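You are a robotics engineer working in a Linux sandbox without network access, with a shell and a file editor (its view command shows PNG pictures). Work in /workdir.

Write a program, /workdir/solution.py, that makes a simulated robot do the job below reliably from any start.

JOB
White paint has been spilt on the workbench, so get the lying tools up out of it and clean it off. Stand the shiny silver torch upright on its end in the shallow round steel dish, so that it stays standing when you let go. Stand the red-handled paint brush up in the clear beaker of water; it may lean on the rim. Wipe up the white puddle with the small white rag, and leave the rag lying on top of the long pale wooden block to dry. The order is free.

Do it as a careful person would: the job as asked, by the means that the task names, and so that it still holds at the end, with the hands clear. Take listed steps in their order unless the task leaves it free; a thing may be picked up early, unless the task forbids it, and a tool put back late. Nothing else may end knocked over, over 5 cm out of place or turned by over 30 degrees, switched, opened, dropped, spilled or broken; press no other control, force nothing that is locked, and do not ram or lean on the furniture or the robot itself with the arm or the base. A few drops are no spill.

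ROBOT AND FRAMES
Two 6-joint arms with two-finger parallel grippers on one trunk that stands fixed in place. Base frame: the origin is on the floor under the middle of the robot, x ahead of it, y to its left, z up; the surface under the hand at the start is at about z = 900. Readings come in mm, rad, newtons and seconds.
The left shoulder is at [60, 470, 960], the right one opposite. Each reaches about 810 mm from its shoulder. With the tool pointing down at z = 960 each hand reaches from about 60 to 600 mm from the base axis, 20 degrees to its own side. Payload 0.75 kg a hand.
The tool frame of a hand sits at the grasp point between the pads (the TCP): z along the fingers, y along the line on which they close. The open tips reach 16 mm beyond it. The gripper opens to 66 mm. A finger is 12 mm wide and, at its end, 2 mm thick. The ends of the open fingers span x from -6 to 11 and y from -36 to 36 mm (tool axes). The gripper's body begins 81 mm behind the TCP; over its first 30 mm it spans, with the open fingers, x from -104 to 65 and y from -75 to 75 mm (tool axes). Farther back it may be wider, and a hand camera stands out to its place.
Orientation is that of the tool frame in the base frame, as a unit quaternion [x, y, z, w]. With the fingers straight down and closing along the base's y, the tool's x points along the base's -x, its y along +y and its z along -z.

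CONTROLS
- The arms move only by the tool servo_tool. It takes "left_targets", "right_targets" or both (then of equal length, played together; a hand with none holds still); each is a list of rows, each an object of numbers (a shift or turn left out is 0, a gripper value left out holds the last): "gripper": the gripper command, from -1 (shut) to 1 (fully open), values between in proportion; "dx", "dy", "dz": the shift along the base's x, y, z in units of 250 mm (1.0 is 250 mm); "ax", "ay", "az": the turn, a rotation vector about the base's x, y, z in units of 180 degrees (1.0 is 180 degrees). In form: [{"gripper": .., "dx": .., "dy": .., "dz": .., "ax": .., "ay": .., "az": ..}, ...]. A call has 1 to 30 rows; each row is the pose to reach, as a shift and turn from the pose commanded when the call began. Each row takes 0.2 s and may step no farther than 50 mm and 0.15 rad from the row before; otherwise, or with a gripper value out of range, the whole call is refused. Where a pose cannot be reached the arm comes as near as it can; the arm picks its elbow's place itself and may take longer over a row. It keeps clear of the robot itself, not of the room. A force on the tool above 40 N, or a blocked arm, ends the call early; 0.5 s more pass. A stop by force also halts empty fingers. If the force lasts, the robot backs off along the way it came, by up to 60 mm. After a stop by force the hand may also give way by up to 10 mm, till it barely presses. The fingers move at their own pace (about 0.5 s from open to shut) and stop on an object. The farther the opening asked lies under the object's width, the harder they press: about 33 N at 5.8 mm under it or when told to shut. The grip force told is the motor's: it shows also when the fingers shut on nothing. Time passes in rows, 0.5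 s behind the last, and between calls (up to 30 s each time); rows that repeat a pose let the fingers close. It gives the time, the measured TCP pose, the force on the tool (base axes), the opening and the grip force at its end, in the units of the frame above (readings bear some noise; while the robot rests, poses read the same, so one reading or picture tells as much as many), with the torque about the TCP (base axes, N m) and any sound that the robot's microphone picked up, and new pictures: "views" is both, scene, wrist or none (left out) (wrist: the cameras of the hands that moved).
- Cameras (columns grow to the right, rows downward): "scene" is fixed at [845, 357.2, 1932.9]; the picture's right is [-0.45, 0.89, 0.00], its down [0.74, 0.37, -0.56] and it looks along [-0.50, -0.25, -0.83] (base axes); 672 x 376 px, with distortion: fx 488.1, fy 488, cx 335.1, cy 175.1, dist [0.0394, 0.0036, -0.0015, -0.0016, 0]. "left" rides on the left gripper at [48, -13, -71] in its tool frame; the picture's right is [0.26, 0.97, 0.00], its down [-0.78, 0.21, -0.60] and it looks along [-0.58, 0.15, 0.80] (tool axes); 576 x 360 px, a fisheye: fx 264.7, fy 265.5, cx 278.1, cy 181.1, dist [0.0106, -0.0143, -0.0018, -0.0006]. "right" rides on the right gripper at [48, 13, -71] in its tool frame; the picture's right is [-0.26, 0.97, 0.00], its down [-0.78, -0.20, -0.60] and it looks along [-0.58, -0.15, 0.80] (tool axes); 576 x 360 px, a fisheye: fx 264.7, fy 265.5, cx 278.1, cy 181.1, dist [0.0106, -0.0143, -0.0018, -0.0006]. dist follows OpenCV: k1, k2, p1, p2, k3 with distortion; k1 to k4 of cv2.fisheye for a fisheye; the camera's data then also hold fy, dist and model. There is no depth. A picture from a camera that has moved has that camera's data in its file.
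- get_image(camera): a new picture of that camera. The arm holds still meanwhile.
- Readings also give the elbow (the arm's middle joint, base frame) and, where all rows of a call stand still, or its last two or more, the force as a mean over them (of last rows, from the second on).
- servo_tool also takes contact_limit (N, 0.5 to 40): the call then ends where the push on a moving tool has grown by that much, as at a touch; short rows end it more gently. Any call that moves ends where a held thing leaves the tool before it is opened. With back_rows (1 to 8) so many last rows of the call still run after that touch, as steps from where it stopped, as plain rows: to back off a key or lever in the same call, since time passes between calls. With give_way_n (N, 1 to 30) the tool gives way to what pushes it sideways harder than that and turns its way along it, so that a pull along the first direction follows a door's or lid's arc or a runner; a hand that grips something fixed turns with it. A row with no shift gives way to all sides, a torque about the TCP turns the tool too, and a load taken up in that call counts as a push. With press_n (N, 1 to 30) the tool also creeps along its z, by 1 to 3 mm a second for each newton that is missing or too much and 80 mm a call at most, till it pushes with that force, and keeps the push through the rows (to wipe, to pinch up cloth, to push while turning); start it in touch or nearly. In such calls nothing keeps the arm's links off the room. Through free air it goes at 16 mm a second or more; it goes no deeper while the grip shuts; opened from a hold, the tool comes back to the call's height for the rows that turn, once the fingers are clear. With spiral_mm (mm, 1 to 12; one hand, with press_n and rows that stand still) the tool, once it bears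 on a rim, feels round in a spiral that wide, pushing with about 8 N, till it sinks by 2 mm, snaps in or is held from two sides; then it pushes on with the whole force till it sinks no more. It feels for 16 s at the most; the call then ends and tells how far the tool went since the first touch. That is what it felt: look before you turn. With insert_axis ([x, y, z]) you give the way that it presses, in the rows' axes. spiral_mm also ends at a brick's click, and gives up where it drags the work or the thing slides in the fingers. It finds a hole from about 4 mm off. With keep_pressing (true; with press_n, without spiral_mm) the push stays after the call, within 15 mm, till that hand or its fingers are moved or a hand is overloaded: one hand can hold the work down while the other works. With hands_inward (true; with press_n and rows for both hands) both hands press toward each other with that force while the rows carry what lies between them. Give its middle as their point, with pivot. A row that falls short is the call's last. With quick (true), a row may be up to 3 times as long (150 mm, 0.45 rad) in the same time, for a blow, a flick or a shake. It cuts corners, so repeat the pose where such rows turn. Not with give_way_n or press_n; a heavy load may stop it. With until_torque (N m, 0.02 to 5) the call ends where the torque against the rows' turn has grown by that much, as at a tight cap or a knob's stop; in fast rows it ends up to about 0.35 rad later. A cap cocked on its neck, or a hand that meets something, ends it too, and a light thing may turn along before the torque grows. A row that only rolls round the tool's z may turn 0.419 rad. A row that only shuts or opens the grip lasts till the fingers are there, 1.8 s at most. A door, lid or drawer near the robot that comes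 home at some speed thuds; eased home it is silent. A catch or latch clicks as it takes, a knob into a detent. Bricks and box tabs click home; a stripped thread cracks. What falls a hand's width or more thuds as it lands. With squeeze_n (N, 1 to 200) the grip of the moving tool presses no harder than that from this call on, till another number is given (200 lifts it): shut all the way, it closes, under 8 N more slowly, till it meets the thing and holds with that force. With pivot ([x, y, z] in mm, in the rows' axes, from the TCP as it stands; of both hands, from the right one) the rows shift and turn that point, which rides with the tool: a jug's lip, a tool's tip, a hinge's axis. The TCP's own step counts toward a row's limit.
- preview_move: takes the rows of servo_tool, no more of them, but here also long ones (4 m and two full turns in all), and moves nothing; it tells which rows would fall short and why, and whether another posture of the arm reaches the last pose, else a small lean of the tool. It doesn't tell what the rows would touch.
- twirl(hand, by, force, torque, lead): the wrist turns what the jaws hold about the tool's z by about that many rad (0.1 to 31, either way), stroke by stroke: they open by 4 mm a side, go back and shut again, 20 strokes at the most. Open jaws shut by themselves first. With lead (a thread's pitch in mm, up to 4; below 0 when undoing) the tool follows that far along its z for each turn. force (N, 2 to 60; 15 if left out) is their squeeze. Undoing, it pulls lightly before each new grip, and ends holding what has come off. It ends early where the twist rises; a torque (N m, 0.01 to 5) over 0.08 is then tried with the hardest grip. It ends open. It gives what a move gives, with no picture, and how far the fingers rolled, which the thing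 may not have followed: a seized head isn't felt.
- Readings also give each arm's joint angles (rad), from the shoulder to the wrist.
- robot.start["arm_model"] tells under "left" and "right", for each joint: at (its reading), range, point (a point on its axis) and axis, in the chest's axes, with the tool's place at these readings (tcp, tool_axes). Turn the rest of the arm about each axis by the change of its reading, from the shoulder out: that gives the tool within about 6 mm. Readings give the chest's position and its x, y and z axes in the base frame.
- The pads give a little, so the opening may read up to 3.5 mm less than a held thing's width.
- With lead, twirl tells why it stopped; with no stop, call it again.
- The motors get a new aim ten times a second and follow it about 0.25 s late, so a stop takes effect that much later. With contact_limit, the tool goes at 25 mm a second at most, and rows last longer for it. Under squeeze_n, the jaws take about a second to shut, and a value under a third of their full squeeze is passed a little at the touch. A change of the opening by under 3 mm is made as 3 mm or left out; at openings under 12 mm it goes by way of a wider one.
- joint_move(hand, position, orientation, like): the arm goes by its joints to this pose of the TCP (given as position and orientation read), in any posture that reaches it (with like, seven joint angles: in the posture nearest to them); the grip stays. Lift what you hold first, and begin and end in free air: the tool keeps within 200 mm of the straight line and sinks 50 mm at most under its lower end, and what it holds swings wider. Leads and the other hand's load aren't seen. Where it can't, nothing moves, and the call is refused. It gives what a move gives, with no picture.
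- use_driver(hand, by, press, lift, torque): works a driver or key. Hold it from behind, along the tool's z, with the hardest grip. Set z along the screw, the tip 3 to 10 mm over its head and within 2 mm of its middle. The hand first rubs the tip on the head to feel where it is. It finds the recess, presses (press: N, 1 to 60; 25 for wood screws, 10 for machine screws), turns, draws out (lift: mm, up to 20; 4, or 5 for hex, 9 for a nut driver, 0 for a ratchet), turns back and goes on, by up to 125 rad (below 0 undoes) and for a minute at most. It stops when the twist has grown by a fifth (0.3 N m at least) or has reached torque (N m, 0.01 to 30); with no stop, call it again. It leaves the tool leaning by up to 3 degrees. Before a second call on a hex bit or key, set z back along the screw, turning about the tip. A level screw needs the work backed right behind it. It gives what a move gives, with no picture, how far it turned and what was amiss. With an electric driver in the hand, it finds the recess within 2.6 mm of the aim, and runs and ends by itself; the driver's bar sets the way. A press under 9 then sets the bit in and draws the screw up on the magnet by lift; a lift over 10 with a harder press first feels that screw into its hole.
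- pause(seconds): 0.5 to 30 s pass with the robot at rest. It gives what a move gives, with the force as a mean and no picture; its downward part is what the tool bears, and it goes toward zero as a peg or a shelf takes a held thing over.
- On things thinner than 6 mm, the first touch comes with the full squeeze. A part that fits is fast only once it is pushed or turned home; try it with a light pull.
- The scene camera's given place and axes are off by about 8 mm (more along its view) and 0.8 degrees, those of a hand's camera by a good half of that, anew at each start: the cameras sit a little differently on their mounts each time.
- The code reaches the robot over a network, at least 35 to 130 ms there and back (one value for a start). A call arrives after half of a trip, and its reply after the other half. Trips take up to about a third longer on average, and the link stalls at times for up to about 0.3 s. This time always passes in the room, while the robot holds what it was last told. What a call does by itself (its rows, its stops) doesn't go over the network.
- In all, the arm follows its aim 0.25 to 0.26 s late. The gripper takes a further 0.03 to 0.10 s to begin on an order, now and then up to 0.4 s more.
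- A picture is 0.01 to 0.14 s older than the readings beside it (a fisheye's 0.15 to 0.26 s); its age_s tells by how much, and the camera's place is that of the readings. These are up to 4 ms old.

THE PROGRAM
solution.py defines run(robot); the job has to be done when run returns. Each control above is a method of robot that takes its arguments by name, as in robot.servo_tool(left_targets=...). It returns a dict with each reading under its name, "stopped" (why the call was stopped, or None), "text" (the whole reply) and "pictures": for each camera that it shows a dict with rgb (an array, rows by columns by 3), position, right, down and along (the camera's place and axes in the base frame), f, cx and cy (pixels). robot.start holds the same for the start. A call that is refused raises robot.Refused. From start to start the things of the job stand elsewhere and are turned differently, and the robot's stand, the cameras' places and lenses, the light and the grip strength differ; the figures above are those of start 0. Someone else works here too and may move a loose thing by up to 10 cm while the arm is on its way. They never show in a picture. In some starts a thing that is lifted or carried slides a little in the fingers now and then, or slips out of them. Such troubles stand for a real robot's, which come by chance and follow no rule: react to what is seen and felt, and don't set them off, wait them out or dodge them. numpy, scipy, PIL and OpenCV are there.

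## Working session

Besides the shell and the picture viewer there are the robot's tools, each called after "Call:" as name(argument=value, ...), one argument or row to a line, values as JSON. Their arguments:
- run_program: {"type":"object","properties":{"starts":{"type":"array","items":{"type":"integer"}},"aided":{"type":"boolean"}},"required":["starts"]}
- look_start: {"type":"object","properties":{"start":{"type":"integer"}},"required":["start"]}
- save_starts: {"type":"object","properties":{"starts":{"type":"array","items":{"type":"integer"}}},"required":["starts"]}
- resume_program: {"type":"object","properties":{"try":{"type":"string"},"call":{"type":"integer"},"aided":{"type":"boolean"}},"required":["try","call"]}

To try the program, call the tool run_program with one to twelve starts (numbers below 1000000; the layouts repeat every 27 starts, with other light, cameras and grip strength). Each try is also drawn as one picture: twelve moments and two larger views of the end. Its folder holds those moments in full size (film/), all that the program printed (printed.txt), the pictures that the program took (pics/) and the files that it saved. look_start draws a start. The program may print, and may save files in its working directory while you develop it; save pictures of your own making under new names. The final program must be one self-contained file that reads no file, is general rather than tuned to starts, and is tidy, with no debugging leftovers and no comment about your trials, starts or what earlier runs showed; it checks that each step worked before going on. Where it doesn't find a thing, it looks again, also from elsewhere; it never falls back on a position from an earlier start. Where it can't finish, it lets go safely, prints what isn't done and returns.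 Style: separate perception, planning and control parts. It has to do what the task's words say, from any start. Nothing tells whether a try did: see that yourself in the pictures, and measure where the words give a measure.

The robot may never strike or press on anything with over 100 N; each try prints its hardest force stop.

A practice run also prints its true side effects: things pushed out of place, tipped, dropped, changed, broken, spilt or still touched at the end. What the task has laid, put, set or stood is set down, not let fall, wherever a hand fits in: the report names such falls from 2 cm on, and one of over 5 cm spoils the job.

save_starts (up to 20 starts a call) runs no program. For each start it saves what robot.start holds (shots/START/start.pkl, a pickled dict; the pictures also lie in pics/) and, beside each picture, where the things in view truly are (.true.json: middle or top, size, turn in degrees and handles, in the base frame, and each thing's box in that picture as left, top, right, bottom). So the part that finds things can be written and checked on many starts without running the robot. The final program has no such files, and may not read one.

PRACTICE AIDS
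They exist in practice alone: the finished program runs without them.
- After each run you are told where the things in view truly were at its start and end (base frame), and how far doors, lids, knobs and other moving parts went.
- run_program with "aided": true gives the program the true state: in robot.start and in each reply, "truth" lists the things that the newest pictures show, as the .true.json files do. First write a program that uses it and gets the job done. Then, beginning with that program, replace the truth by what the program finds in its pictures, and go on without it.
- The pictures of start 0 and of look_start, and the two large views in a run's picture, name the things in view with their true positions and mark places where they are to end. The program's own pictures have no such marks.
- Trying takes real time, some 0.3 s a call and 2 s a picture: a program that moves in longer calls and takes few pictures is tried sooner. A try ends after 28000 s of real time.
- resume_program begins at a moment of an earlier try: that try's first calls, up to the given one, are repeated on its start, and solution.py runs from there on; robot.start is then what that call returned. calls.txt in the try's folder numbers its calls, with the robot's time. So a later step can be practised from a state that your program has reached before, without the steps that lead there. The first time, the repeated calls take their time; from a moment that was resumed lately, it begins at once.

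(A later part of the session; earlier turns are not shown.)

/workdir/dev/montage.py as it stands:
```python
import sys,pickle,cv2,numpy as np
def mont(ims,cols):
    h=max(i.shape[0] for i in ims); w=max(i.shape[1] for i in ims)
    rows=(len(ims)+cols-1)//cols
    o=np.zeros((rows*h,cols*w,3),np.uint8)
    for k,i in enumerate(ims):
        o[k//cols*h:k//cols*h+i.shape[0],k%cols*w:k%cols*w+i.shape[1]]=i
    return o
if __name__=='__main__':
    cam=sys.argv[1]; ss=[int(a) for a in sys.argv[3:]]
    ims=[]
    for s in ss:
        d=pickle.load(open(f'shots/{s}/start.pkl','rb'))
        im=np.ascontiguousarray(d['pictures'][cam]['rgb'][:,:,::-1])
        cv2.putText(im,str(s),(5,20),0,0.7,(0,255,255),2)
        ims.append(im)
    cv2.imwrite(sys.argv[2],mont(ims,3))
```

```bash
cd /workdir && cat dev/src/30_planning.py dev/src/40_control.py
```

```text
# ======================================================================================
# Planning
# ======================================================================================

class Obstacles:
    """What a hand has to keep clear of: the bench, the things on it and the other arm."""

    def __init__(self, things, other_arm, without=()):
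        known = {name: pose for name, pose in things.items() if name not in without}
        self.balls = np.vstack([other_arm] + [moved_balls(pose, THING_BALLS[name])
                                              for name, pose in known.items()
                                              if name in ("torch", "brush", "block")])
        self.vessels = [(known[name].p[:2], *size) for name, size in VESSELS.items() if name in known]

    def clearance(self, balls, bench=True):
        """The least distance from the balls to any obstacle."""
        centres, radii = balls[:, :3], balls[:, 3]
        least = (length(centres[:, None] - self.balls[:, :3]) - self.balls[:, 3]).min(axis=1)
        for middle, radius, height in self.vessels:
            beside, above = length(centres[:, :2] - middle) - radius, centres[:, 2] - BENCH - height
            least = np.minimum(least, np.hypot(np.maximum(beside, 0), np.maximum(above, 0)))
        if bench:
            least = np.minimum(least, centres[:, 2] - BENCH)
        return float((least - radii).min())


def shortfall(value, wanted, scale):
    """A cost that is zero from `wanted` up, and 1 at `scale` below it."""
    return (max(wanted - value, 0.0) / scale) ** 2


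class Planner:
    """Chooses hand poses and ways for one arm. Poses are true poses; joint angles are readings."""

    def __init__(self, arm, q, obstacles):
        self.arm, self.side, self.q, self.obstacles = arm, arm.side, q, obstacles
        self.joints = arm.joints

    def outward(self, point):
        return bearing(point - SHOULDERS[self.side])

    def cost(self, tool):
        """How awkward a pose is: stretched, near a joint's end, near a singularity or an obstacle."""
        q = self.joints(tool)
        if q is None or q[2] < 0.55 or q[4] < 0.15:
            return math.inf
        to_limit = min((q - JOINT_LOW).min(), (JOINT_HIGH - q).min())
        elbow, wrist, read = arm_shape(self.side, q)
        mount = read.apply(CAMERA_MOUNT_BALLS[:, :3])
        to_forearm = length(mount[:, None] - np.linspace(wrist, elbow, 16)).min()
        to_body = self.obstacles.clearance(self.arm.balls(q, fingers=False))
        to_fingers = self.obstacles.clearance(moved_balls(tool, FINGER_BALLS), bench=False)
        if to_limit < 0.05 or to_forearm < 55 or to_body < 2 or to_fingers < -8:
            return math.inf
        return (shortfall(q[2], 1.2, 0.25) + shortfall(q[4], 0.45, 0.15) + shortfall(to_limit, 0.2, 0.1)
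                + shortfall(to_forearm, 75, 15) + shortfall(to_body, 30, 10) + shortfall(to_fingers, 12, 10))

    def series_cost(self, tools, from_here=False):
        """The cost of poses that the hand is to pass on straight lines, one after the other."""
        costs = [self.cost(tool) for tool in tools]
        if math.isinf(max(costs)):
            return math.inf
        joints = np.array([self.joints(tool) for tool in tools])
        if len(tools) > 1 and np.abs(np.diff(joints, axis=0)).max() > 1.5:
            return math.inf
        return max(costs) + from_here * 0.3 * np.abs(joints[0] - self.q).max()

    def route(self, goal, load=None):
        """Joint angles along a free way to the joint angles `goal`, arched upward as far as needed.

        `load` holds the balls of what the hand carries, in the tool frame.
        """
        def clearance(q):
            balls = self.arm.balls(q)
            if load is not None:
                balls = np.vstack([balls, moved_balls(self.arm.tool(q), load)])
            return self.obstacles.clearance(balls)

        shares = np.linspace(0, 1, 41)
        wanted = np.minimum(40, np.minimum(clearance(self.q) - 3 + 250 * shares,
                                           clearance(goal) - 3 + 250 * (1 - shares)))
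        arch = np.outer(np.sin(math.pi * shares) ** 0.7, (0, -1, 0, 0, 0, 0))
        best, best_lack = None, math.inf
        for lift in (0, 0.1, 0.2, 0.3, 0.45, 0.6, 0.8):
            way = self.q + np.outer(shares, goal - self.q) + lift * arch
            lack = max(want - clearance(q) for want, q in zip(wanted, way))
            if lack < best_lack - 1:
                best, best_lack = way, lack
            if lack <= 0:
                break
        return best

    def lookout(self, point, height=300.0, sidestep=0.0):
        """A pose from which the hand's camera sees `point` clear of the fingers."""
        options = []
        for tilt, rise in itertools.product((0.0, 0.2, 0.4, 0.6, 0.8), (0, 60, 120)):
            yaw = self.outward(point) + sidestep
            back = (height + rise + 70) * math.tan(tilt + 0.26) - 70 * math.sin(tilt) - 48 * math.cos(tilt)
            tool = Pose((*(point - heading(yaw) * back)[:2], BENCH + height + rise), pointing(yaw, tilt))
            near_base = shortfall(length((tool.p - SHOULDERS[self.side])[:2]), 230, 40)
            options.append((self.cost(tool) + near_base + tilt + rise / 60, tool))
        return cheapest(options)


def cheapest(options):
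    """The choice of the (cost, choice) pair with the least cost; None if none is possible."""
    cost, choice = min(options, key=lambda option: option[0], default=(math.inf, None))
    return None if math.isinf(cost) else choice


def tip_depth(tool):
    """How far the fingertips reach below the TCP."""
    corners = np.array([(x, y, 16) for x in (-6, 11) for y in (-35, 35)])
    return -(corners @ tool.R.T)[:, 2].min()


@dataclass
class Grasp:
    look: Pose   # from here the hand's camera checks the thing
    tool: Pose   # here the fingers shut
    hold: Pose   # the thing in the tool frame once it is gripped


@dataclass
class Placing:
    hover: Pose  # over the place, with the held thing clear of its rim
    seat: Pose   # where the held thing touches down
    away: Pose   # where the open hand withdraws to


def grasp_of(thing, along, tilt, roll, skew, tip_height):
    """The grasp `along` the x of a lying thing. With a `skew` the jaws turn the thing as they shut."""
    point = thing.apply((along, 0, 0))
    tool = Pose(point, pointing(thing.yaw + skew, tilt) @ rot_z(roll))
    tool.p[2] = max(BENCH + tip_height + tip_depth(tool), point[2] - 2)
    gripped = Pose(point, rot_z(skew) @ thing.R) @ Pose((-along, 0, 0))
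    backward = tool.R[:, 0] * (1, 1, 0)
    return Grasp(tool.shifted(75 * UP + 25 * backward), tool, tool.inverse() @ gripped)


def plan_grasp(planner, thing, styles, plan_sequel, tip_height):
    """The best grasp of a lying thing among `styles`, rows of (cost, along, tilt, roll).

    `plan_sequel(hold)` gives the (cost, plan) options for what is to be done with the thing.
    """
    options = []
    for style_cost, along, tilt, roll in styles:
        grasps = []
        for skew in (0, -0.12, 0.12, -0.24, 0.24):
            grasp = grasp_of(thing, along, tilt, roll, skew, tip_height)
            cost = planner.series_cost([grasp.look, grasp.tool], from_here=True)
            grasps.append((cost + style_cost + 10 * abs(skew), grasp))
        options.append(min(grasps, key=lambda option: option[0]))
    best = (math.inf, None)
    for cost, grasp in sorted(options, key=lambda option: option[0]):
        if cost < best[0]:
            total = cost + min(sequel_cost for sequel_cost, _ in plan_sequel(grasp.hold))
            best = min(best, (total, grasp), key=lambda option: option[0])
    return best


def upright_options(planner, hold, foot, half_length, lean, foot_shift, rise):
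    """Ways to stand a held long thing on the point `foot`, its top leaning away from the hand."""
    options = []
    for offset in np.radians(np.arange(-70, 71, 10)):
        yaw = planner.outward(foot) + offset
        axes = rot_z(yaw + math.pi) @ rot_y(math.pi / 2 - lean)
        thing = Pose(foot - heading(yaw) * foot_shift - axes[:, 0] * half_length, axes)
        seat = thing @ hold.inverse()
        placing = Placing(seat.shifted(rise * UP), seat, seat.shifted(-70 * seat.R[:, 2] + 10 * UP))
        options.append((planner.series_cost([placing.hover, placing.seat, placing.away], from_here=True),
                        placing))
    return options


def torch_options(planner, hold, dish):
    foot = np.array([*dish.p[:2], BENCH + DISH_FLOOR])
    return upright_options(planner, hold, foot, TORCH_LENGTH / 2, 0.0, 0.0, DISH_HEIGHT - DISH_FLOOR + 30)


def brush_options(planner, hold, beaker):
    foot = np.array([*beaker.p[:2], BENCH + BEAKER_FLOOR + 4])
    return upright_options(planner, hold, foot, BRUSH_LENGTH / 2, 0.2, 10.0, BEAKER_HEIGHT + 25)


# With roll 0 the foot lies on the side that the hand's camera looks to.
TORCH_STYLES = [(abs(along + 23) / 8 + abs(tilt - 0.3) * 3, along, tilt, 0)
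                for along in (-23, -33, -43) for tilt in np.arange(-0.1, 0.55, 0.1)]
BRUSH_STYLES = [(abs(along + 58) / 10 + abs(tilt - 0.15) * 3, along, tilt, 0)
                for along in (-58, -72) for tilt in np.arange(-0.35, 0.5, 0.1)]
RAG_STYLES = [(abs(tilt - 0.4), 0, sign * tilt, roll)
              for tilt in np.arange(0.1, 0.95, 0.1) for sign, roll in ((1, 0), (-1, math.pi))]


def flat_pose(hold, point, yaw):
    """The tool pose in which a held rag lies flat, with the fingertips on `point`."""
    axes = rot_z(yaw) @ hold.R.T
    tool = Pose(point, axes)
    return tool.shifted(tip_depth(tool) * UP - tool.R[:, 2] * (16, 16, 0))


def wiping_options(planner, hold, puddle):
    """Headings in which a held rag can be drawn to and fro across the puddle."""
    options = []
    for offset, flip in itertools.product(np.radians(np.arange(-60, 61, 15)), (0, math.pi)):
        yaw = planner.outward(puddle) + offset + flip
        corners = [flat_pose(hold, puddle + heading(yaw) * along + heading(yaw + math.pi / 2) * across, yaw)
                   for along in (-22, 22) for across in (-55, 55)]
        options.append((planner.series_cost(corners) + abs(offset), yaw))
    return options


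def laying_options(planner, hold, block):
    """Ways to lay a held rag along the middle of the block."""
    options = []
    for flip, skew, pitch in itertools.product((0, math.pi), (0, -0.15, 0.15), (0, -0.2, 0.2, -0.4, 0.4)):
        seat = flat_pose(Pose(hold.p, rot_y(pitch) @ hold.R), on_bench(block.p, BLOCK_HEIGHT), block.yaw + flip + skew)
        placing = Placing(seat.shifted(70 * UP), seat, seat.shifted(60 * UP))
        cost = planner.series_cost([placing.hover, seat], from_here=True)
        options.append((cost + 8 * abs(skew) + 4 * abs(pitch), placing))
    return options


# ======================================================================================
# Control
# ======================================================================================

class Setback(Exception):
    """A step did not go as planned; the job looks again and decides anew."""


class Link:
    """The robot's controls, with the newest readings kept."""

    def __init__(self, robot):
        self.robot, self.readings = robot, dict(robot.start)

    def call(self, control, **arguments):
        try:
            reply = getattr(self.robot, control)(**arguments)
        except self.robot.Refused as refusal:
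            raise Setback(f"the robot refused a call: {refusal}") from refusal
        self.readings.update(reply)
        return reply

    def rest(self, seconds=0.5):
        self.call("pause", seconds=seconds)

    def picture(self, camera):
        return self.call("get_image", camera=camera)["pictures"][camera]


def spaced(side, way, step, turn):
    """Joint angles along a way, so close that the tool goes `step` or turns `turn` between them."""
    poses = [arm_shape(side, q)[2] for q in way]
    marks = np.cumsum([0] + [max(a.distance_to(b) / step, a.angle_to(b) / turn, np.abs(change).max() / 0.15, 1e-6)
                             for a, b, change in zip(poses, poses[1:], np.diff(way, axis=0))])
    places = np.linspace(0, marks[-1], math.ceil(marks[-1]) + 1)
    return np.column_stack([np.interp(places, marks, joint) for joint in np.transpose(way)])


class Hand:
    """One arm with its gripper. Its methods take true poses.

    A joint does not move until its command leads it by some play, so the commands lead by as much.
    """

    ROWS_PER_CALL = 24

    def __init__(self, link, side):
        self.link, self.side, self.arm = link, side, Calibration(side)
        self.lead = np.zeros(6)

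    def _reading(self, name):
        return np.array(self.link.readings[f"{self.side}_{name}"], float)

    @property
    def q(self):
        return np.delete(self._reading("joint angles"), 2) * JOINT_SIGNS[self.side]

    @property
    def read(self):
        return Pose(self._reading("position"), Rotation.from_quat(self._reading("orientation")).as_matrix())

    @property
    def pose(self):
        return self.arm.tool(self.q)

    @property
    def gap(self):
        return float(self._reading("finger_gap"))

    @property
    def squeeze(self):
        return float(self._reading("gripper_force"))

    def _servo(self, rows, **options):
        stopped = self.link.call("servo_tool", **{f"{self.side}_targets": rows}, **options)["stopped"]
        if stopped:
            self.lead = np.zeros(6)
            if "left the tool" in stopped:
                raise Setback("the thing slipped out of the fingers")
        return bool(stopped)

    def _play_at(self, q):
        reach = length((arm_shape(self.side, q)[1] - SHOULDERS[self.side])[:2])
        return np.array([0.002, 0.004 + 3.5e-5 * reach, 0.009, 0.005, 0.006, 0.003])

    def _send(self, way, **options):
        """Sends a way in joint angles as one call; its first entry stands for the present command."""
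        first_lead, commands = self.lead, [arm_shape(self.side, way[0])[2]]
        for before, q in zip(way, way[1:]):
            play = self._play_at(q)
            self.lead = np.clip(self.lead + 10 * (q - before), -play, play)
            last, command = commands[-1], arm_shape(self.side, q + self.lead - first_lead)[2]
            parts = math.ceil(max(last.distance_to(command) / 47, last.angle_to(command) / 0.14, 1))
            commands += [last.toward(command, (part + 1) / parts) for part in range(parts)]
        units = np.repeat((250, math.pi), 3)
        return self._servo([dict(zip(("dx", "dy", "dz", "ax", "ay", "az"), (commands[0].offset_to(c) / units).tolist()))
                            for c in commands[1:31]], **options)

    def _follow(self, way, step, turn):
        """Follows a way in joint angles. Joint friction alone can cause a stop, so only a second one counts."""
        last_stop = None
        while len(way):
            way = spaced(self.side, np.vstack([self.q, way]), step, turn)
            rows = math.ceil((len(way) - 1) / math.ceil((len(way) - 1) / self.ROWS_PER_CALL))
            if not self._send(way[:rows + 1]):
                way = way[rows + 1:]
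            elif last_stop is not None and np.abs(self.q - last_stop).max() < 0.06:
                raise Setback(f"the {self.side} arm is blocked")
            else:
                last_stop = self.q
                nearest = np.argmin(length(way[:rows + 1] - self.q))
                way = way[min(nearest + 1, len(way) - 1):]

    def _line(self, *poses):
        """The joint angles along straight lines through the poses, without the first."""
        way = [self.arm.joints(a.toward(b, share)) for a, b in zip(poses, poses[1:])
               for share in np.linspace(0, 1, math.ceil(a.distance_to(b) / 10 + a.angle_to(b) / 0.1) + 2)[1:]]
        if any(q is None for q in way) or np.abs(np.diff([self.q] + way, axis=0)).max() > 0.8:
            raise Setback(f"the {self.side} arm cannot follow the line")
        return np.array(way)

    def travel(self, way, gently=False):
        self._follow(way[1:], *((22, 0.08) if gently else (34, 0.11)))

    def slide(self, *goals, step=12.0):
        """Goes on straight lines through the goals, `step` mm in each row of 0.2 s."""
        self._follow(self._line(self.pose, *goals), step, 0.06)

    def settle(self, goal, within=2.5):
        """Goes to the goal and works off what the soft joints leave over."""
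        for _ in range(3):
            if self.pose.distance_to(goal) < within and self.pose.angle_to(goal) < 0.02:
                break
            self.slide(goal)

    def rub(self, *poses, step=4.0):
        """Moves the command along lines through the poses, taking no notice of where the hand is held back.

        The first pose stands for the present command. Tells whether a force stopped the move.
        """
        way = spaced(self.side, np.vstack([self.arm.joints(poses[0]), self._line(*poses)]), step, 0.04)
        return any(self._send(way[start:start + self.ROWS_PER_CALL + 1])
                   for start in range(0, len(way) - 1, self.ROWS_PER_CALL))

    def touch_down(self, goal, beyond):
        """Goes down to the goal and `beyond` it, then eases off till the hand barely presses.

        Returns by how much the hand was held back.
        """
        self.settle(goal.shifted(12 * UP), within=2)
        deepest = goal.shifted(-beyond * UP)
        if self.rub(self.pose, deepest, step=3):
            return self.pose.p[2] - deepest.p[2]
        held_back = self.pose.p[2] - deepest.p[2]
        if held_back > 1.5:
            self.rub(deepest, deepest.shifted(held_back * UP))
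        return held_back

    def grip(self, gap):
        """Moves the fingers toward an opening and waits for them."""
        for _ in range(3):
            if not self._servo([{"gripper": 2 * gap / FULL_GAP - 1}] * 2):
                break
```

```bash
cd /workdir && cat dev/src/50_job.py dev/devtail.py dev/lib.py dev/t11.py; grep -n "class Eyes" -A75 runs/018_start4/solution.py | head -110
```

```text
# ======================================================================================
# The job
# ======================================================================================

PARKED = {side: Pose(SHOULDERS[side] + (220, 0, 240), pointing(0, 0)) for side in SIDES}
SURVEY = (("left", (450, 400)), ("left", (470, 130)), ("right", (450, -380)), ("right", (450, -110)))


class Job:
    def __init__(self, robot):
        self.link = Link(robot)
        self.hands = {side: Hand(self.link, side) for side in SIDES}
        self.eyes = Eyes(self.link, self.hands)
        self.things = self.eyes.things

    def planner(self, hand, without=()):
        other = next(h for h in self.hands.values() if h is not hand)
        return Planner(hand.arm, hand.q, Obstacles(self.things, other.arm.balls(other.q), without))

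    def go(self, hand, goal, held=None, hold=None):
        """Takes the hand to a pose by a free way."""
        planner = self.planner(hand, [held])
        joints = None if goal is None else planner.joints(goal)
        if joints is None:
            raise Setback(f"the {hand.side} arm cannot reach the place")
        hand.travel(planner.route(joints, held and moved_balls(hold, THING_BALLS[held])), gently=bool(held))

    def park(self, hand):
        if hand.pose.distance_to(PARKED[hand.side]) > 30:
            self.go(hand, PARKED[hand.side])

    def survey(self):
        for hand in self.hands.values():
            self.park(hand)
        scene, views = self.eyes.view("scene"), []
        for side in SIDES:
            hand = self.hands[side]
            for point in (on_bench(xy) for s, xy in SURVEY if s == side):
                self.go(hand, self.planner(hand).lookout(point))
                views.append((hand, self.eyes.view(side)))
            self.park(hand)
        self.eyes.build_map(scene, views)

    def pick(self, hand, name, styles, sequel, tip_height, gap=0):
        looked = False
        for _ in range(5):
            planner = self.planner(hand, [name])
            _, grasp = plan_grasp(planner, self.things[name], styles, lambda h: sequel(planner, h), tip_height)
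            if grasp is None:
                raise Setback(f"no grasp of the {name} is within reach")
            if looked and hand.pose.distance_to(grasp.look) < 45 and hand.pose.angle_to(grasp.look) < 0.4:
                break
            self.go(hand, grasp.look)
            self.eyes.view(hand.side); DEV.note('look ' + name, hand, grasp.look)
            looked = True
        hand.settle(grasp.tool.shifted(42 * UP)); DEV.note('above', hand, grasp.tool.shifted(42 * UP))
        self.eyes.view(hand.side); DEV.note('above ' + name, hand, grasp.tool.shifted(42 * UP))
        touched = '%.1f' % hand.touch_down(grasp.tool, {'torch': 0, 'brush': 3, 'rag': 6}[name])
        self.eyes.view(hand.side); DEV.note('at %s %s' % (name, touched), hand, grasp.tool)
        hand.grip(gap)
        self.eyes.view(hand.side); DEV.note('shut ' + name, hand, grasp.tool)
        hold = hand.pose.inverse() @ self.things[name] if name != 'rag' else grasp.hold
        hand.slide(hand.pose.shifted(70 * UP))
        self.eyes.view(hand.side); DEV.note('lifted ' + name, hand, held=(name, hold))
        self.eyes.view(self.other(hand).side)
        return hold

    def other(self, hand):
        return next(h for h in self.hands.values() if h is not hand)

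    def watch(self, hand, point, height=300):
        self.go(hand, self.planner(hand).lookout(point, height))
        self.eyes.view(hand.side); DEV.note('watch', hand)

    def stand(self, hand, name, vessel, styles, options):
        other = self.other(hand)
        self.watch(other, self.things[vessel].p)
        hold = self.pick(hand, name, styles, lambda p, h: options(p, h, self.things[vessel]), 2)
        placing = cheapest(options(self.planner(hand, [name]), hold, self.things[vessel]))
        back = -heading(bearing(placing.seat.R[:, 2])) * 130
        self.go(hand, placing.hover.shifted(back + 20 * UP), name, hold)
        self.eyes.view(hand.side); DEV.note('short of ' + vessel, hand, held=(name, hold))
        self.eyes.view(other.side); DEV.note('obs short ' + name)
        self.eyes.view('scene'); DEV.note('obs short ' + name)
        placing = cheapest(options(self.planner(hand, [name]), hold, self.things[vessel]))
        hand.slide(placing.hover.shifted(10 * UP), step=20)
        hand.settle(placing.hover)
        self.eyes.view(hand.side); DEV.note('hover ' + vessel, hand, placing.hover, held=(name, hold))
        self.eyes.view(other.side); DEV.note('obs hover ' + name)
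        hand.slide(placing.hover.shifted(-20 * UP), step=8); DEV.note('first', hand, placing.hover.shifted(-20 * UP))
        hand.slide(placing.seat.shifted(12 * UP), step=8); DEV.note('near', hand, placing.seat.shifted(12 * UP))
        touched = '%.1f' % hand.touch_down(placing.seat, 6 if name == 'torch' else 0)
        self.eyes.view(other.side); DEV.note('obs seat %s' % touched, hand, placing.seat, held=(name, hold))
        hand.grip(FULL_GAP)
        hand.slide(placing.away)
        self.eyes.view(hand.side); DEV.note('away', hand, placing.away, held=(name, hold))
        self.park(hand)
        self.eyes.view('scene'); DEV.note('check ' + name)
        self.eyes.view(other.side); DEV.note('check ' + name)
        self.watch(hand, self.things[vessel].p); DEV.note('check ' + name)
        self.park(hand)
        self.park(other)

    def wipe(self, hand):
        other = self.other(hand)
        puddle = on_bench(self.rag0 + (-187, -289, 0))
        self.watch(other, puddle, 220)
        hold = self.pick(hand, 'rag', RAG_STYLES, lambda p, h: wiping_options(p, h, puddle), 0, 10.5)
        yaw = cheapest(wiping_options(self.planner(hand), hold, puddle))
        at = lambda a, c, z=0: flat_pose(hold, puddle + heading(yaw) * a + heading(yaw + math.pi / 2) * c + z * UP, yaw)
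        self.go(hand, at(0, -55, 40), 'rag', hold)
        hand.settle(at(0, -55, 40))
        t = hand.touch_down(at(0, -55), 6); DEV.note('touch %.1f' % t, hand, at(0, -55))
        z = hand.pose.p[2] - at(0, -55).p[2]
        last = hand.pose
        for a, c in ((0, 55), (20, 55), (20, -55), (-20, -55), (-20, 55), (0, 55), (0, -55)) * 2:
            hand.rub(last, at(a, c, z - 2), step=4); last = at(a, c, z - 2); DEV.note('stroke', hand, at(a, c, z))
        hand.slide(hand.pose.shifted(70 * UP))
        placing = cheapest(laying_options(self.planner(hand, ['block']), hold, self.things['block']))
        self.go(hand, placing.hover, 'rag', hold)
        self.eyes.view(other.side); DEV.note('wiped')
        self.eyes.view('scene'); DEV.note('over block')
        self.eyes.view(hand.side); DEV.note('over block', hand, placing.hover)
        hand.settle(placing.seat.shifted(42 * UP))
        t = hand.touch_down(placing.seat, 1); DEV.note('on block %.1f' % t, hand, placing.seat)
        hand.grip(FULL_GAP)
        hand.slide(placing.away)
        self.eyes.view(hand.side); DEV.note('away rag', hand)
        self.watch(hand, self.things['block'].p, 200); DEV.note('check rag')
        self.park(hand)
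        self.park(other)
        self.eyes.view('scene'); DEV.note('check rag')

    def do(self):
        self.rag0 = self.things['rag'].p.copy()
        self.survey()
        left, right = self.hands['left'], self.hands['right']
        for hand, step in ((left, lambda: self.stand(left, 'torch', 'dish', TORCH_STYLES, torch_options)),
                           (left, lambda: self.wipe(left)),
                           (right, lambda: self.stand(right, 'brush', 'beaker', BRUSH_STYLES, brush_options))):
            try:
                step()
            except Setback as setback:
                print('setback', setback)
                self.eyes.view(hand.side); self.eyes.view('scene'); DEV.note('setback', hand)
                hand.grip(FULL_GAP)
                self.park(hand)
                self.park(self.other(hand))


def run(robot):
    Job(robot).do()


# ---- development only ----
import pickle, traceback
np.set_printoptions(precision=1, suppress=True, linewidth=200)
NAMES = {'torch': 'torch', 'steel parts dish': 'dish', 'paint brush': 'brush', 'water beaker': 'beaker', 'white rag': 'rag', 'maple offcut': 'block'}
class DEV:
    lines = []; log = []; job = None; view = None; truth = {}; use_truth = USE_TRUTH
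    @staticmethod
    def take(reply):
        t = reply.get('truth')
        if not t: return
        if isinstance(t, dict): t = t.get('things', [])
        for th in t:
            n = NAMES.get(th['name'])
            if not n: continue
            DEV.truth[n] = th
            if DEV.use_truth and DEV.job is not None:
                tilt = math.radians((th.get('tilt', 0) or 0) - 3 * (n == 'torch')) if n in ('torch', 'brush') else 0
                yaw = math.radians(th.get('yaw', 0))
                if n == 'rag': c = np.array(th['own_corners']); yaw = bearing(c[1] + c[2] - c[0] - c[3])
                P = Pose(th['centre'], rot_z(yaw) @ rot_y(tilt))
                if n == 'torch' and P.p[2] < 925: P.p[2] = 918.5
                DEV.job.things[n] = P
    @staticmethod
    def note(tag, hand=None, goal=None, held=None):
        o = '%d t%.0f %s' % (len(DEV.log), DEV.job.link.readings['clock'], tag)
        if hand is not None:
            P = hand.pose
            if goal is not None: o += ' err%s%s' % (P.p - goal.p, np.degrees(turn_vector(P.R @ goal.R.T)))
            o += ' F%s g%.0f/%.0f ' % (hand._reading('wrist_force').round().astype(int), hand.gap, hand.squeeze)
            if DEV.log[-1][0] == 'get_image' and hasattr(DEV.view, 'offset'): o += 'reg%s%s n%d' % (DEV.view.offset[:3].round().astype(int), np.degrees(DEV.view.offset[3:]), DEV.view.inliers)
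            if held and held[0] in DEV.truth:
                T = P @ held[1]; th = DEV.truth[held[0]]
                o += ' held%s tilt%.0f | true%s yaw%s tilt%s' % (T.p, math.degrees(math.asin(-T.R[2, 0])), th['centre'], th.get('yaw'), th.get('tilt'))
        DEV.lines.append(o)
        DEV.log[-1][3].setdefault('notes', []).append(tag)
        if held: DEV.log[-1][3]['held'] = (held[0], held[1].p, held[1].R)
_call = Link.call
def call(self, control, **k):
    r = _call(self, control, **k); DEV.log.append((control, k, r, {})); DEV.take(r)
    if r.get('stopped') and 'as much as was asked' not in r['stopped']: DEV.lines.append('%d STOP %s' % (len(DEV.log), r['stopped'][:90]))
    return r
Link.call = call
_view = Eyes.view
def view(self, camera, *a, **k):
    v = _view(self, camera, *a, **k); DEV.view = v
    DEV.log[-1][3].update(pose=(v.pose.p, v.pose.R), inliers=getattr(v, 'inliers', None), unknowns={s: h.arm.unknowns for s, h in self.hands.items()})
    return v
Eyes.view = view
_init = Job.__init__
def init(self, robot):
    _init(self, robot); DEV.job = self; DEV.log.append(('start', {}, robot.start, {})); DEV.take(robot.start)
Job.__init__ = init
_run = run
def run(robot):
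    try: _run(robot)
    except Exception: traceback.print_exc(); print(traceback.format_exc())
    finally:
        pickle.dump(DEV.log, open('log.pkl', 'wb')); open('notes.txt', 'w').write('\n'.join(DEV.lines) + '\n')
import sys,time,glob,pickle,json; sys.path.insert(0,'/workdir/dev')
from montage import mont
for f in sorted(glob.glob('/workdir/dev/src/*.py')): exec(compile(open(f).read(),f,'exec'))
np.set_printoptions(precision=1,suppress=True,linewidth=200)
NAMES={'torch':'torch','steel parts dish':'dish','paint brush':'brush','water beaker':'beaker','white rag':'rag','maple offcut':'block'}
class Shot: pass
class FakeLink:
    def __init__(s,r): s.readings=r
def shots(run):
    """every get_image of a run, with the readings at that time"""
    log=pickle.load(open(run+'/log.pkl','rb')); st={}; out=[]; T={}
    for i,(n,k,r,ex) in enumerate(log):
        st={**st,**{a:b for a,b in r.items() if a not in('pictures','truth')}}
        for t in r.get('truth') or []:
            if t['name'] in NAMES: T={**T,NAMES[t['name']]:t}
        if n!='get_image': continue
        s=Shot(); s.i=i+1; s.cam=k['camera']; s.pic=r['pictures'][s.cam]; s.hands={h:Hand(FakeLink(st),h) for h in SIDES}; s.hand=s.hands.get(s.cam)
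        s.ex=ex; s.truth=T; s.seen=[NAMES[t['name']] for t in r.get('truth') or [] if t['name'] in NAMES]; s.notes=' '.join(ex.get('notes',[])); s.t=st['clock']; out.append(s)
    return out
def bgr(v): return np.ascontiguousarray(np.clip(v,0,255).astype(np.uint8)[:,:,::-1])
def save(ims,cols,name='m0'): cv2.imwrite(f'/workdir/view/{name}.png',mont(ims,cols))
def mkview(s): return prepared_view(s.pic,s.hand,s.hands.values())
def mkview(s):
    """the view as the program had it"""
    v=View(s.pic)
    for h in SIDES: s.hands[h].arm.unknowns=s.ex['unknowns'][h]
    if s.hand is not None:
        v.mount_on(s.hand.read); v.hide_fingers(s.hand.read,s.hand.gap); v.carry_to(Pose(*s.ex['pose'])@v.mount.inverse())
    else: v.pose=Pose(*s.ex['pose'])
    for h in s.hands.values():
        if h is not s.hand: v.hide_balls(h.arm.balls(h.q)+(0,0,0,8))
    v.balance(); return v
DOWN=rot_y(math.pi/2)
def draw(img,view,shape,P,col=(0,255,0),k=1):
    eye=P.inverse().apply(view.pose.p)[None]
    if shape.edge_weight:
        a,b,sh=shape._outline(eye)
        for u in view.project(P.apply(a[0][sh[0]])): cv2.circle(img,(int((u[0]+.5)*k),int((u[1]+.5)*k)),1,col,-1)
    for t,w,pts in shape.patches:
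        for u in view.project(P.apply(pts)): cv2.circle(img,(int((u[0]+.5)*k),int((u[1]+.5)*k)),1,(255,0,0) if w>0 else (255,0,255),-1)
def crop(view,shape,P,half=100,size=340,extra=()):
    u=view.project(P.p); r=half*view.focal[0]/length(P.p-view.pose.p); k=size/2/r
    M=np.array([[k,0,size/2-k*u[0]],[0,k,size/2-k*u[1]]]); im=cv2.warpAffine(bgr(view.rgb*(0.6+0.4*view.free[...,None])),M,(size,size),flags=cv2.INTER_CUBIC)
    for shp,Q,col in ((shape,P,(0,255,0)),)+tuple(extra):
        eye=Q.inverse().apply(view.pose.p)[None]
        if shp.edge_weight:
            a,b,sh=shp._outline(eye); pts=a[0][sh[0]]
        else: pts=np.vstack([p for _,_,p in shp.patches])
        for w in view.project(Q.apply(pts)): cv2.circle(im,tuple(int(round(x)) for x in M@(*w,1)),1,col,-1)
    return im
def survey_views(run):
    """scene + hand views of the first survey, adjusted like the program does"""
    S=shots(run)[:5]; vs=[]
    for s in S:
        s.ex=dict(s.ex); vs.append(mkview(s))
    BenchMap(vs); return S,vs
exec(open('/workdir/dev/lib.py').read())
ims=[]
S=shots('runs/018_start4'); survey_views('runs/018_start4')
for s in S:
    if s.cam=='left' and 'held' in s.ex and s.ex['held'][0]=='torch' and s.hand.gap<40:
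        v=mkview(s); hold=Pose(*s.ex['held'][1:]); tool=s.hand.pose
        t0=time.time(); h,sc=find_held('torch',v,tool,hold)
        print(s.notes,hold.p,h.p,np.degrees(hold.offset_to(h)[3:]),'%.2f %.1fs'%(sc,time.time()-t0),(tool@h).p-s.truth['torch']['centre'])
        im=bgr(v.rgb*(0.6+0.4*v.free[...,None])); draw(im,v,SHAPES['raised torch'],tool@h); ims.append(im)
    if s.notes=='shut brush':
        v=mkview(s); tool=s.hand.pose; t=s.truth['brush']; hold=tool.inverse()@Pose(t['centre'],rot_z(math.radians(t['yaw'])))
        h,sc=find_held('brush',v,tool,hold); print(s.notes,hold.p,h.p,np.degrees(hold.offset_to(h)[3:]),'%.2f'%sc,(tool@h).p-t['centre'])
        im=bgr(v.rgb*(0.6+0.4*v.free[...,None])); draw(im,v,SHAPES['brush'],tool@h); ims.append(im)
    if s.notes in('away','check torch','watch check torch'):
        v=mkview(s); P,sc=find_standing('torch',[v],Pose((592,97,900))); print(s.cam,s.notes,P.p-s.truth['torch']['centre'],'%.2f'%sc)
        if s.notes=='away': im=bgr(v.rgb*(0.6+0.4*v.free[...,None])); draw(im,v,SHAPES['raised torch'],P); ims.append(im)
    if s.notes in('watch','look rag') and s.i<30:
        v=mkview(s); P,sc=find_standing('torch',[v],Pose((592,97,900))); print('EMPTY',s.cam,s.notes,'%.2f'%sc)
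    if 'check rag' in s.notes or s.notes=='away rag':
        v=mkview(s); B,sb=find_resting('block',[v],np.array((437,415)),100); P,sc=find_resting('rag',[v],B.p,60,20); print(s.cam,s.notes,B.p-s.truth['block']['centre'],'%.2f'%sb,P.p-s.truth['rag']['centre'],'%.2f'%sc)
        if s.notes=='watch check rag': ims.append(crop(v,SHAPES['rag'],P,extra=[(SHAPES['block'],B,(0,0,255))],size=360))
S,vs=survey_views('runs/018_start4'); print('EMPTY',find_standing('torch',vs,Pose((592,97,900)))[1],find_standing('brush',vs,Pose((524,-64,900)))[1])
save(ims,3)
869:class Eyes:
870-    """Takes pictures and keeps what is known of the bench: its map and where the things are."""
871-
872-    def __init__(self, link, hands):
873-        self.link, self.hands = link, hands
874-        self.map = self.scene_camera = None
875-        self.things = {}
876-        self.last_seen_from = {}
877-
878-    def view(self, camera):
879-        """A new view with its camera's true pose. One from a hand also improves that arm's calibration."""
880-        self.link.rest()
881-        return self.view_of(camera, self.link.picture(camera))
882-
883-    def view_of(self, camera, picture):
884-        view, carrier = View(picture), self.hands.get(camera)
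885-        if carrier is not None:
886-            view.mount_on(carrier.read)
887-            view.hide_fingers(carrier.read, carrier.gap)
888-            view.carry_to(carrier.arm.carrier(carrier.q))
889-            view.q = carrier.q
890-        elif self.scene_camera is not None:
891-            view.carry_to(self.scene_camera)
892-        for hand in self.hands.values():
893-            if hand is not carrier:
894-                view.hide_balls(hand.arm.balls(hand.q) + (0, 0, 0, 8))
895-        view.balance()
896-        if carrier is not None and self.map is not None and self.map.register(view):
897-            self._learn(carrier, view)
898-        return view
899-
900-    def _learn(self, hand, view):
901-        if np.abs(view.q - self.last_seen_from.get(hand.side, 9)).max() > 0.02:
902-            hand.arm.learn(view.q, view.carrier)
903-            self.last_seen_from[hand.side] = view.q
904-
905-    def build_map(self, scene, hand_views):
906-        self.map = BenchMap([scene] + [view for _, view in hand_views])
907-        self.scene_camera = scene.carrier
908-        for hand, view in hand_views:
909-            self._learn(hand, view)
910-
911-
912-# ======================================================================================
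913-# The job
914-# ======================================================================================
915-
916-PARKED = {side: Pose(SHOULDERS[side] + (220, 0, 240), pointing(0, 0)) for side in SIDES}
917-SURVEY = (("left", (450, 400)), ("left", (470, 130)), ("right", (450, -380)), ("right", (450, -110)))
918-
919-
920-class Job:
921-    def __init__(self, robot):
922-        self.link = Link(robot)
923-        self.hands = {side: Hand(self.link, side) for side in SIDES}
924-        self.eyes = Eyes(self.link, self.hands)
925-        self.things = self.eyes.things
926-
927-    def planner(self, hand, without=()):
928-        other = next(h for h in self.hands.values() if h is not hand)
929-        return Planner(hand.arm, hand.q, Obstacles(self.things, other.arm.balls(other.q), without))
930-
931-    def go(self, hand, goal, held=None, hold=None):
932-        """Takes the hand to a pose by a free way."""
933-        planner = self.planner(hand, [held])
934-        joints = None if goal is None else planner.joints(goal)
935-        if joints is None:
936-            raise Setback(f"the {hand.side} arm cannot reach the place")
937-        hand.travel(planner.route(joints, held and moved_balls(hold, THING_BALLS[held])), gently=bool(held))
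938-
939-    def park(self, hand):
940-        if hand.pose.distance_to(PARKED[hand.side]) > 30:
941-            self.go(hand, PARKED[hand.side])
942-
943-    def survey(self):
944-        for hand in self.hands.values():
```

View /workdir/runs/018_start4/film.png

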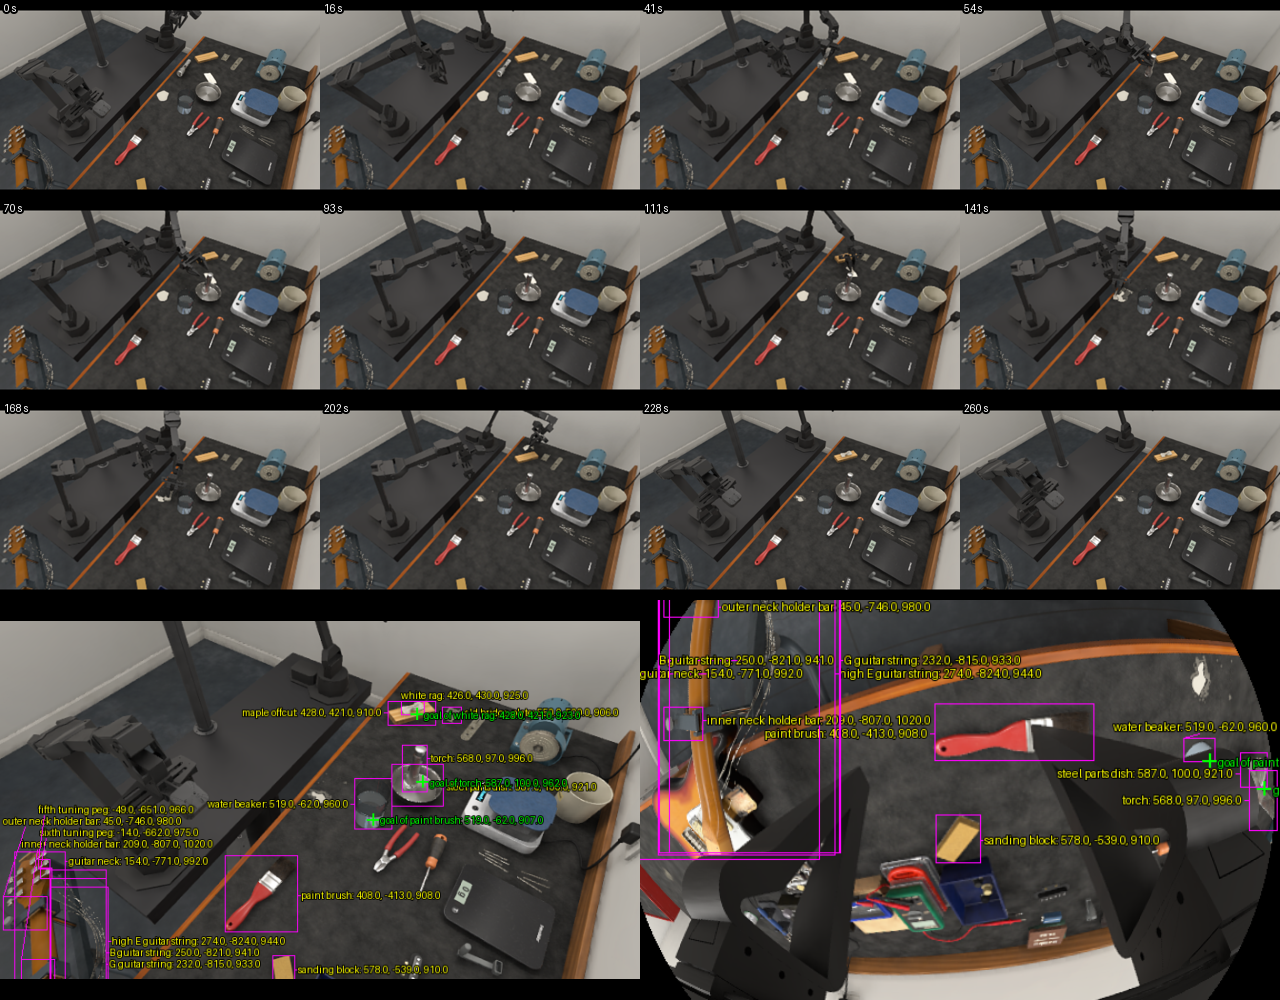

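```bash
cd /workdir && cat runs/018_start4/notes.txt | cut -c1-220 | head -70; cat dev/t12.py; cat dev/t13.py; cat dev/t10.py
```

```text
22 t25 watch F[-8 -9 -9] g66/0 reg[ 0 -4 -4][-0.2 -0.  -0.1] n154
25 t30 look torch err[-3.8  2.3 -8.8][ 0.2  1.9 -0.1] F[ 3 -1  8] g66/0 reg[-1  3  0][-0.4  0.4 -0.1] n132
26 t31 above err[ 0.2  1.6 -0.9][ 0.3  0.2 -0.3] F[2 0 6] g66/0 
28 t32 above torch err[ 0.7  1.6 -1.7][ 0.2  0.1 -0.2] F[0 1 6] g66/0 reg[-1  0  0][0.  0.2 0.1] n165
32 t36 at torch 0.4 err[-0.5 -0.9  0.1][-0.2 -0.   0.1] F[ 3  0 12] g66/0 reg[-1 -1  0][ 0.3 -0.1  0.4] n46
35 t39 shut torch err[-1.3 -1.7 -0.1][-0.5 -0.  -0.2] F[ 2  0 13] g27/33 reg[-1  1  0][ 0.1  0.1 -0.3] n62
38 t42 lifted torch F[  1   0 -12] g27/33 reg[0 1 1][ 0.1  0.  -0.2] n155 held[352.1 229.1 985.9] tilt3 | true[353.0, 229.0, 990.0] yaw-85.0 tilt5
44 t51 short of dish F[-7 14 -5] g26/33 reg[-6 -4  0][-0.1  0.5 -0.9] n100 held[ 457.9  107.  1070.6] tilt89 | true[446.0, 102.0, 1070.0] yaw-177.0 tilt87
46 t52 obs short torch
48 t54 obs short torch
52 t58 hover dish err[-0.8 -0.1 -3.5][ 0.5 -0.1 -0.5] F[ 4 -5  3] g26/33 reg[-1  1  1][ 0.1  0.2 -0.1] n89 held[ 586.3  100.1 1052.1] tilt89 | true[575.0, 97.0, 1050.0] yaw147.0 tilt88
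54 t59 obs hover torch
55 t60 first err[-0.1  0.5  5.3][-0.4 -0.1  0. ] F[ 3 -3  4] g26/33 
56 t62 near err[ 1.3  0.7 -1.3][-0.3 -0.1  0.4] F[ 3 -3  3] g26/32 
60 t66 obs seat 9.7 err[-0.8 -1.3  4.3][ 0.1 -0.  -0.4] F[ -2   0 -10] g26/34 reg[ 0 -1  0][-0.1 -0.1  0.2] n136 held[ 586.2   98.7 1000.3] tilt90 | true[574.0, 95.0, 999.0] yaw150.0 tilt88
64 t70 away err[0.  2.1 3.3][ 0.4 -0.2  0.4] F[ 13 -13  -2] g66/0 reg[0 1 0][-0.1 -0.3 -0. ] n83 held[ 523.3  119.  1032.8] tilt90 | true[568.0, 97.0, 996.0] yaw-12.0 tilt93
68 t79 check torch
70 t80 check torch
73 t84 watch F[ 7 -3  9] g66/0 reg[ 0  0 -2][ 0.1 -0.1  0. ] n204
73 t84 check torch
78 t94 watch F[ -8 -13  -6] g66/0 reg[ 1 -1  1][-0.1  0.  -0. ] n165
81 t98 look rag err[-4.8 -0.4 -8.6][0.5 1.2 0.2] F[3 0 7] g66/0 reg[-2  0 -1][-0.  -0.1 -0.3] n141
82 t100 above err[ 0.3  0.7 -0.1][-0.2 -0.3 -0.4] F[-15   6   0] g66/0 
84 t101 above rag err[ 1.2  0.  -0.8][-0.3 -0.3 -0.4] F[-13   5   1] g66/0 reg[-2  0 -2][-0.1  0.1 -0.6] n206
89 t106 at rag 5.4 err[-0.3 -2.1  0.8][ 0.   0.  -0.7] F[-4  1 -9] g66/0 reg[-1  0  0][-0.7  0.5  0.7] n5
92 t109 shut rag err[-0.2 -2.1  2.2][ 0.1  0.  -0.8] F[-3  0 -3] g11/1 reg[-1  0  0][-0.  -0.1 -0.1] n2
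95 t112 lifted rag F[ -1   1 -10] g11/0 reg[-2 -1 -2][ 0.1  0.2 -0.2] n124 held[547.7 237.  972. ] tilt0 | true[544.0, 236.0, 973.0] yawNone tiltNone
104 t127 touch 4.0 err[-0.6 -0.7 -1.2][-0.1  0.1 -0.4] F[ -1   2 -10] g11/1 
106 t133 stroke err[-8.9 -5.1 -0.1][-1.   0.7 -0.5] F[-18  15   6] g10/0 
107 t135 stroke err[ 1.1  3.1 -0.7][-0.3  0.3  0.4] F[-15  23   4] g10/0 
109 t142 stroke err[ 4.2  2.4 -0.7][-0.6 -0.3  0.6] F[ 11 -18  -1] g10/0 
110 t145 stroke err[-1.6 -1.  -0.9][-0.6  0.3  0.3] F[  8 -19  -2] g10/1 
112 t151 stroke err[-7.9 -4.7 -0.6][-1.1  1.2 -0.2] F[-15  12   2] g10/0 
113 t153 stroke err[ 0.4  2.9 -0.2][-0.7  0.6  0.2] F[-12  16   0] g10/0 
115 t160 stroke err[ 1.6  2.2 -0.8][-0.5  0.3  0.2] F[ 11 -17  -1] g10/2 
117 t167 stroke err[-8.9 -2.7 -1. ][-1.1  1.5 -0.3] F[-16  13   2] g10/0 
118 t168 stroke err[0.8 3.4 0.4][-0.8  0.9  0.3] F[-14  21   4] g10/0 
120 t175 stroke err[ 2.8  2.1 -0.7][-0.8  0.5  0.5] F[ 11 -16  -2] g10/2 
121 t178 stroke err[-1.6  0.7 -1.6][-0.9  1.1  0.3] F[  9 -17  -3] g10/1 
123 t185 stroke err[-7.9 -3.6  0.1][-1.5  1.7 -0.4] F[-15  13   2] g10/0 
124 t186 stroke err[ 0.8  4.  -1.1][-0.9  1.4  0.2] F[-12  18   2] g10/1 
126 t193 stroke err[ 1.8  1.4 -0.7][-0.8  1.   0.2] F[ 11 -16  -1] g10/1 
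131 t202 wiped
133 t203 over block
135 t204 over block err[ 1.1 -0.5  3.9][-2.5  1.8  0.2] F[-13  -3  -3] g10/1 reg[ 1  0 -1][-0.5  0.5 -0.3] n135
141 t211 on block 0.6 err[ 0.2  1.1 -0.4][ 0.3 -0.2 -0. ] F[3 1 8] g10/1 
145 t215 away rag F[-2 -1 -8] g66/0 reg[ 0 -1 -1][-0.2  0.1 -0.2] n159
148 t221 watch F[18 -2  9] g66/0 reg[ 0 -1  0][-0.3  0.3 -0.1] n125
148 t221 check rag
152 t228 check rag
155 t231 watch F[0 0 6] g66/0 reg[ 2  1 -1][-0.1 -0.2  0.1] n166
158 t236 look brush err[-1.7  0.2 -5.7][ 0.7  1.  -0.4] F[0 0 6] g66/0 reg[ 1 -2  2][-0.1  0.4 -0. ] n106
160 t238 above err[-0.1  1.6 -0.7][ 0.2 -0.3  0.2] F[14 -1  1] g66/0 
162 t239 above brush err[-0.3  1.7 -0.7][ 0.2 -0.3  0.2] F[14 -2  1] g66/0 reg[0 0 2][-0.  -0.1 -0.1] n125
168 t245 at brush 4.6 err[ 1.1 -0.3  2.9][-0.1  0.5 -0. ] F[ 1  0 -9] g66/0 reg[1 0 3][0.2 0.8 0.2] n85
171 t248 shut brush err[ 2.2 -0.1  4.1][ 0.1  0.2 -0.3] F[ 0  0 -3] g28/33 reg[ 1 -1  2][0.7 0.5 0. ] n85
172 STOP stopped in row 6 (right hand): the held thing left the tool; the commanded pose is now the
176 t253 setback F[4 0 3] g0/26 
exec(open('/workdir/dev/lib.py').read())
ims=[]; off=np.array([5.5,-2,0])
S=shots('runs/018_start4')
for s in S:
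    if s.notes in('above torch','shut torch','away'):
        v=mkview(s); t=s.truth['torch']
        P=Pose(np.array(t['centre'])+off,FOOT_DOWN) if s.notes=='away' else Pose(on_bench(np.array(t['centre'])+off,19),rot_z(math.radians(t['yaw']))@rot_y(-0.05))
        im=cv2.resize(bgr(v.rgb*(0.7+0.3*v.free[...,None])),None,fx=2,fy=2,interpolation=cv2.INTER_CUBIC); draw(im,v,SHAPES['raised torch'],P,k=2); ims.append(im[:,300:860])
        e=Clues.of(v).layers['edge']; hsv=np.dstack([(np.arctan2(e[...,1],e[...,0])/np.pi*90)%180,255+0*e[...,0],np.clip(length(e)*255,0,255)]).astype(np.uint8)
        if s.notes=='away': print(SHAPES['raised torch'].match([v],P.p[None],P.R[None],0.75))
save(ims,3)
exec(open('/workdir/dev/lib.py').read())
S,vs=survey_views('runs/018_start4'); A=shots('runs/018_start4')
near=[mkview(s) for s in A if s.notes in('look torch','above torch')]
P,sc=find_resting('torch',vs+near,np.array([360,228.]),30); print(P.p,math.degrees(P.yaw),sc)
for name,views in (('near',near),('survey',vs[1:3])):
  print(name)
  rs=np.arange(10,26,0.25)
  for s0 in range(-80,80,8):
    M=[Shape([],[(s0,r,r),(s0+8,r,r)]).match(views,P.p[None],P.R[None],0.5)[0] if 0 else None for r in rs[:1]]
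    M=[]
    for r in rs:
        sh=Shape([ring(0,1,1,0)],[(s0,r,r),(s0+4,r,r),(s0+8,r,r)]); M.append(sh.match(views,P.p[None],P.R[None],0.5)[0])
    print(' s%d r%.1f(%.1f)'%(s0+4,rs[np.argmax(M)],max(M)),end='')
  print()
  ss=np.arange(-90,92,1.); rs=np.arange(10,25,1.)
  for f in (-1,1):
    M=np.array([[Shape([ring(s,r,r,24,f)]).match(views,P.p[None],P.R[None],0.5)[0] for r in rs] for s in ss])
    mx=cv2.dilate(M,np.ones((5,5))); print(f,[(ss[i],rs[j],round(M[i,j],2)) for i,j in np.argwhere((M==mx)&(M>0.25))].__repr__().replace('np.float64',''))
exec(open('/workdir/dev/lib.py').read())
ims=[]
for run in sys.argv[1:]:
  try: S,vs=survey_views(run)
  except Exception as e: print(run,e); continue
  T={}
  for s in S[::-1]: T={**s.truth,**T}
  print(run)
  for n in ('torch','brush','block','rag','dish','beaker','puddle'):
    t0=time.time(); P,sc=find_resting(n,vs)
    t=T.get(n) or {'centre':np.array(T['rag']['centre'])+(-187,-289,0)}
    print(' %-7s'%n,(P.p-t['centre'])[:2],'yaw %.1f'%((math.degrees(P.yaw)-t.get('yaw',-41.6)+90)%(360 if n in('torch','brush') else 180)-90) if PERIODS[n] else '','%.2f'%sc,'%.1fs'%(time.time()-t0))
```

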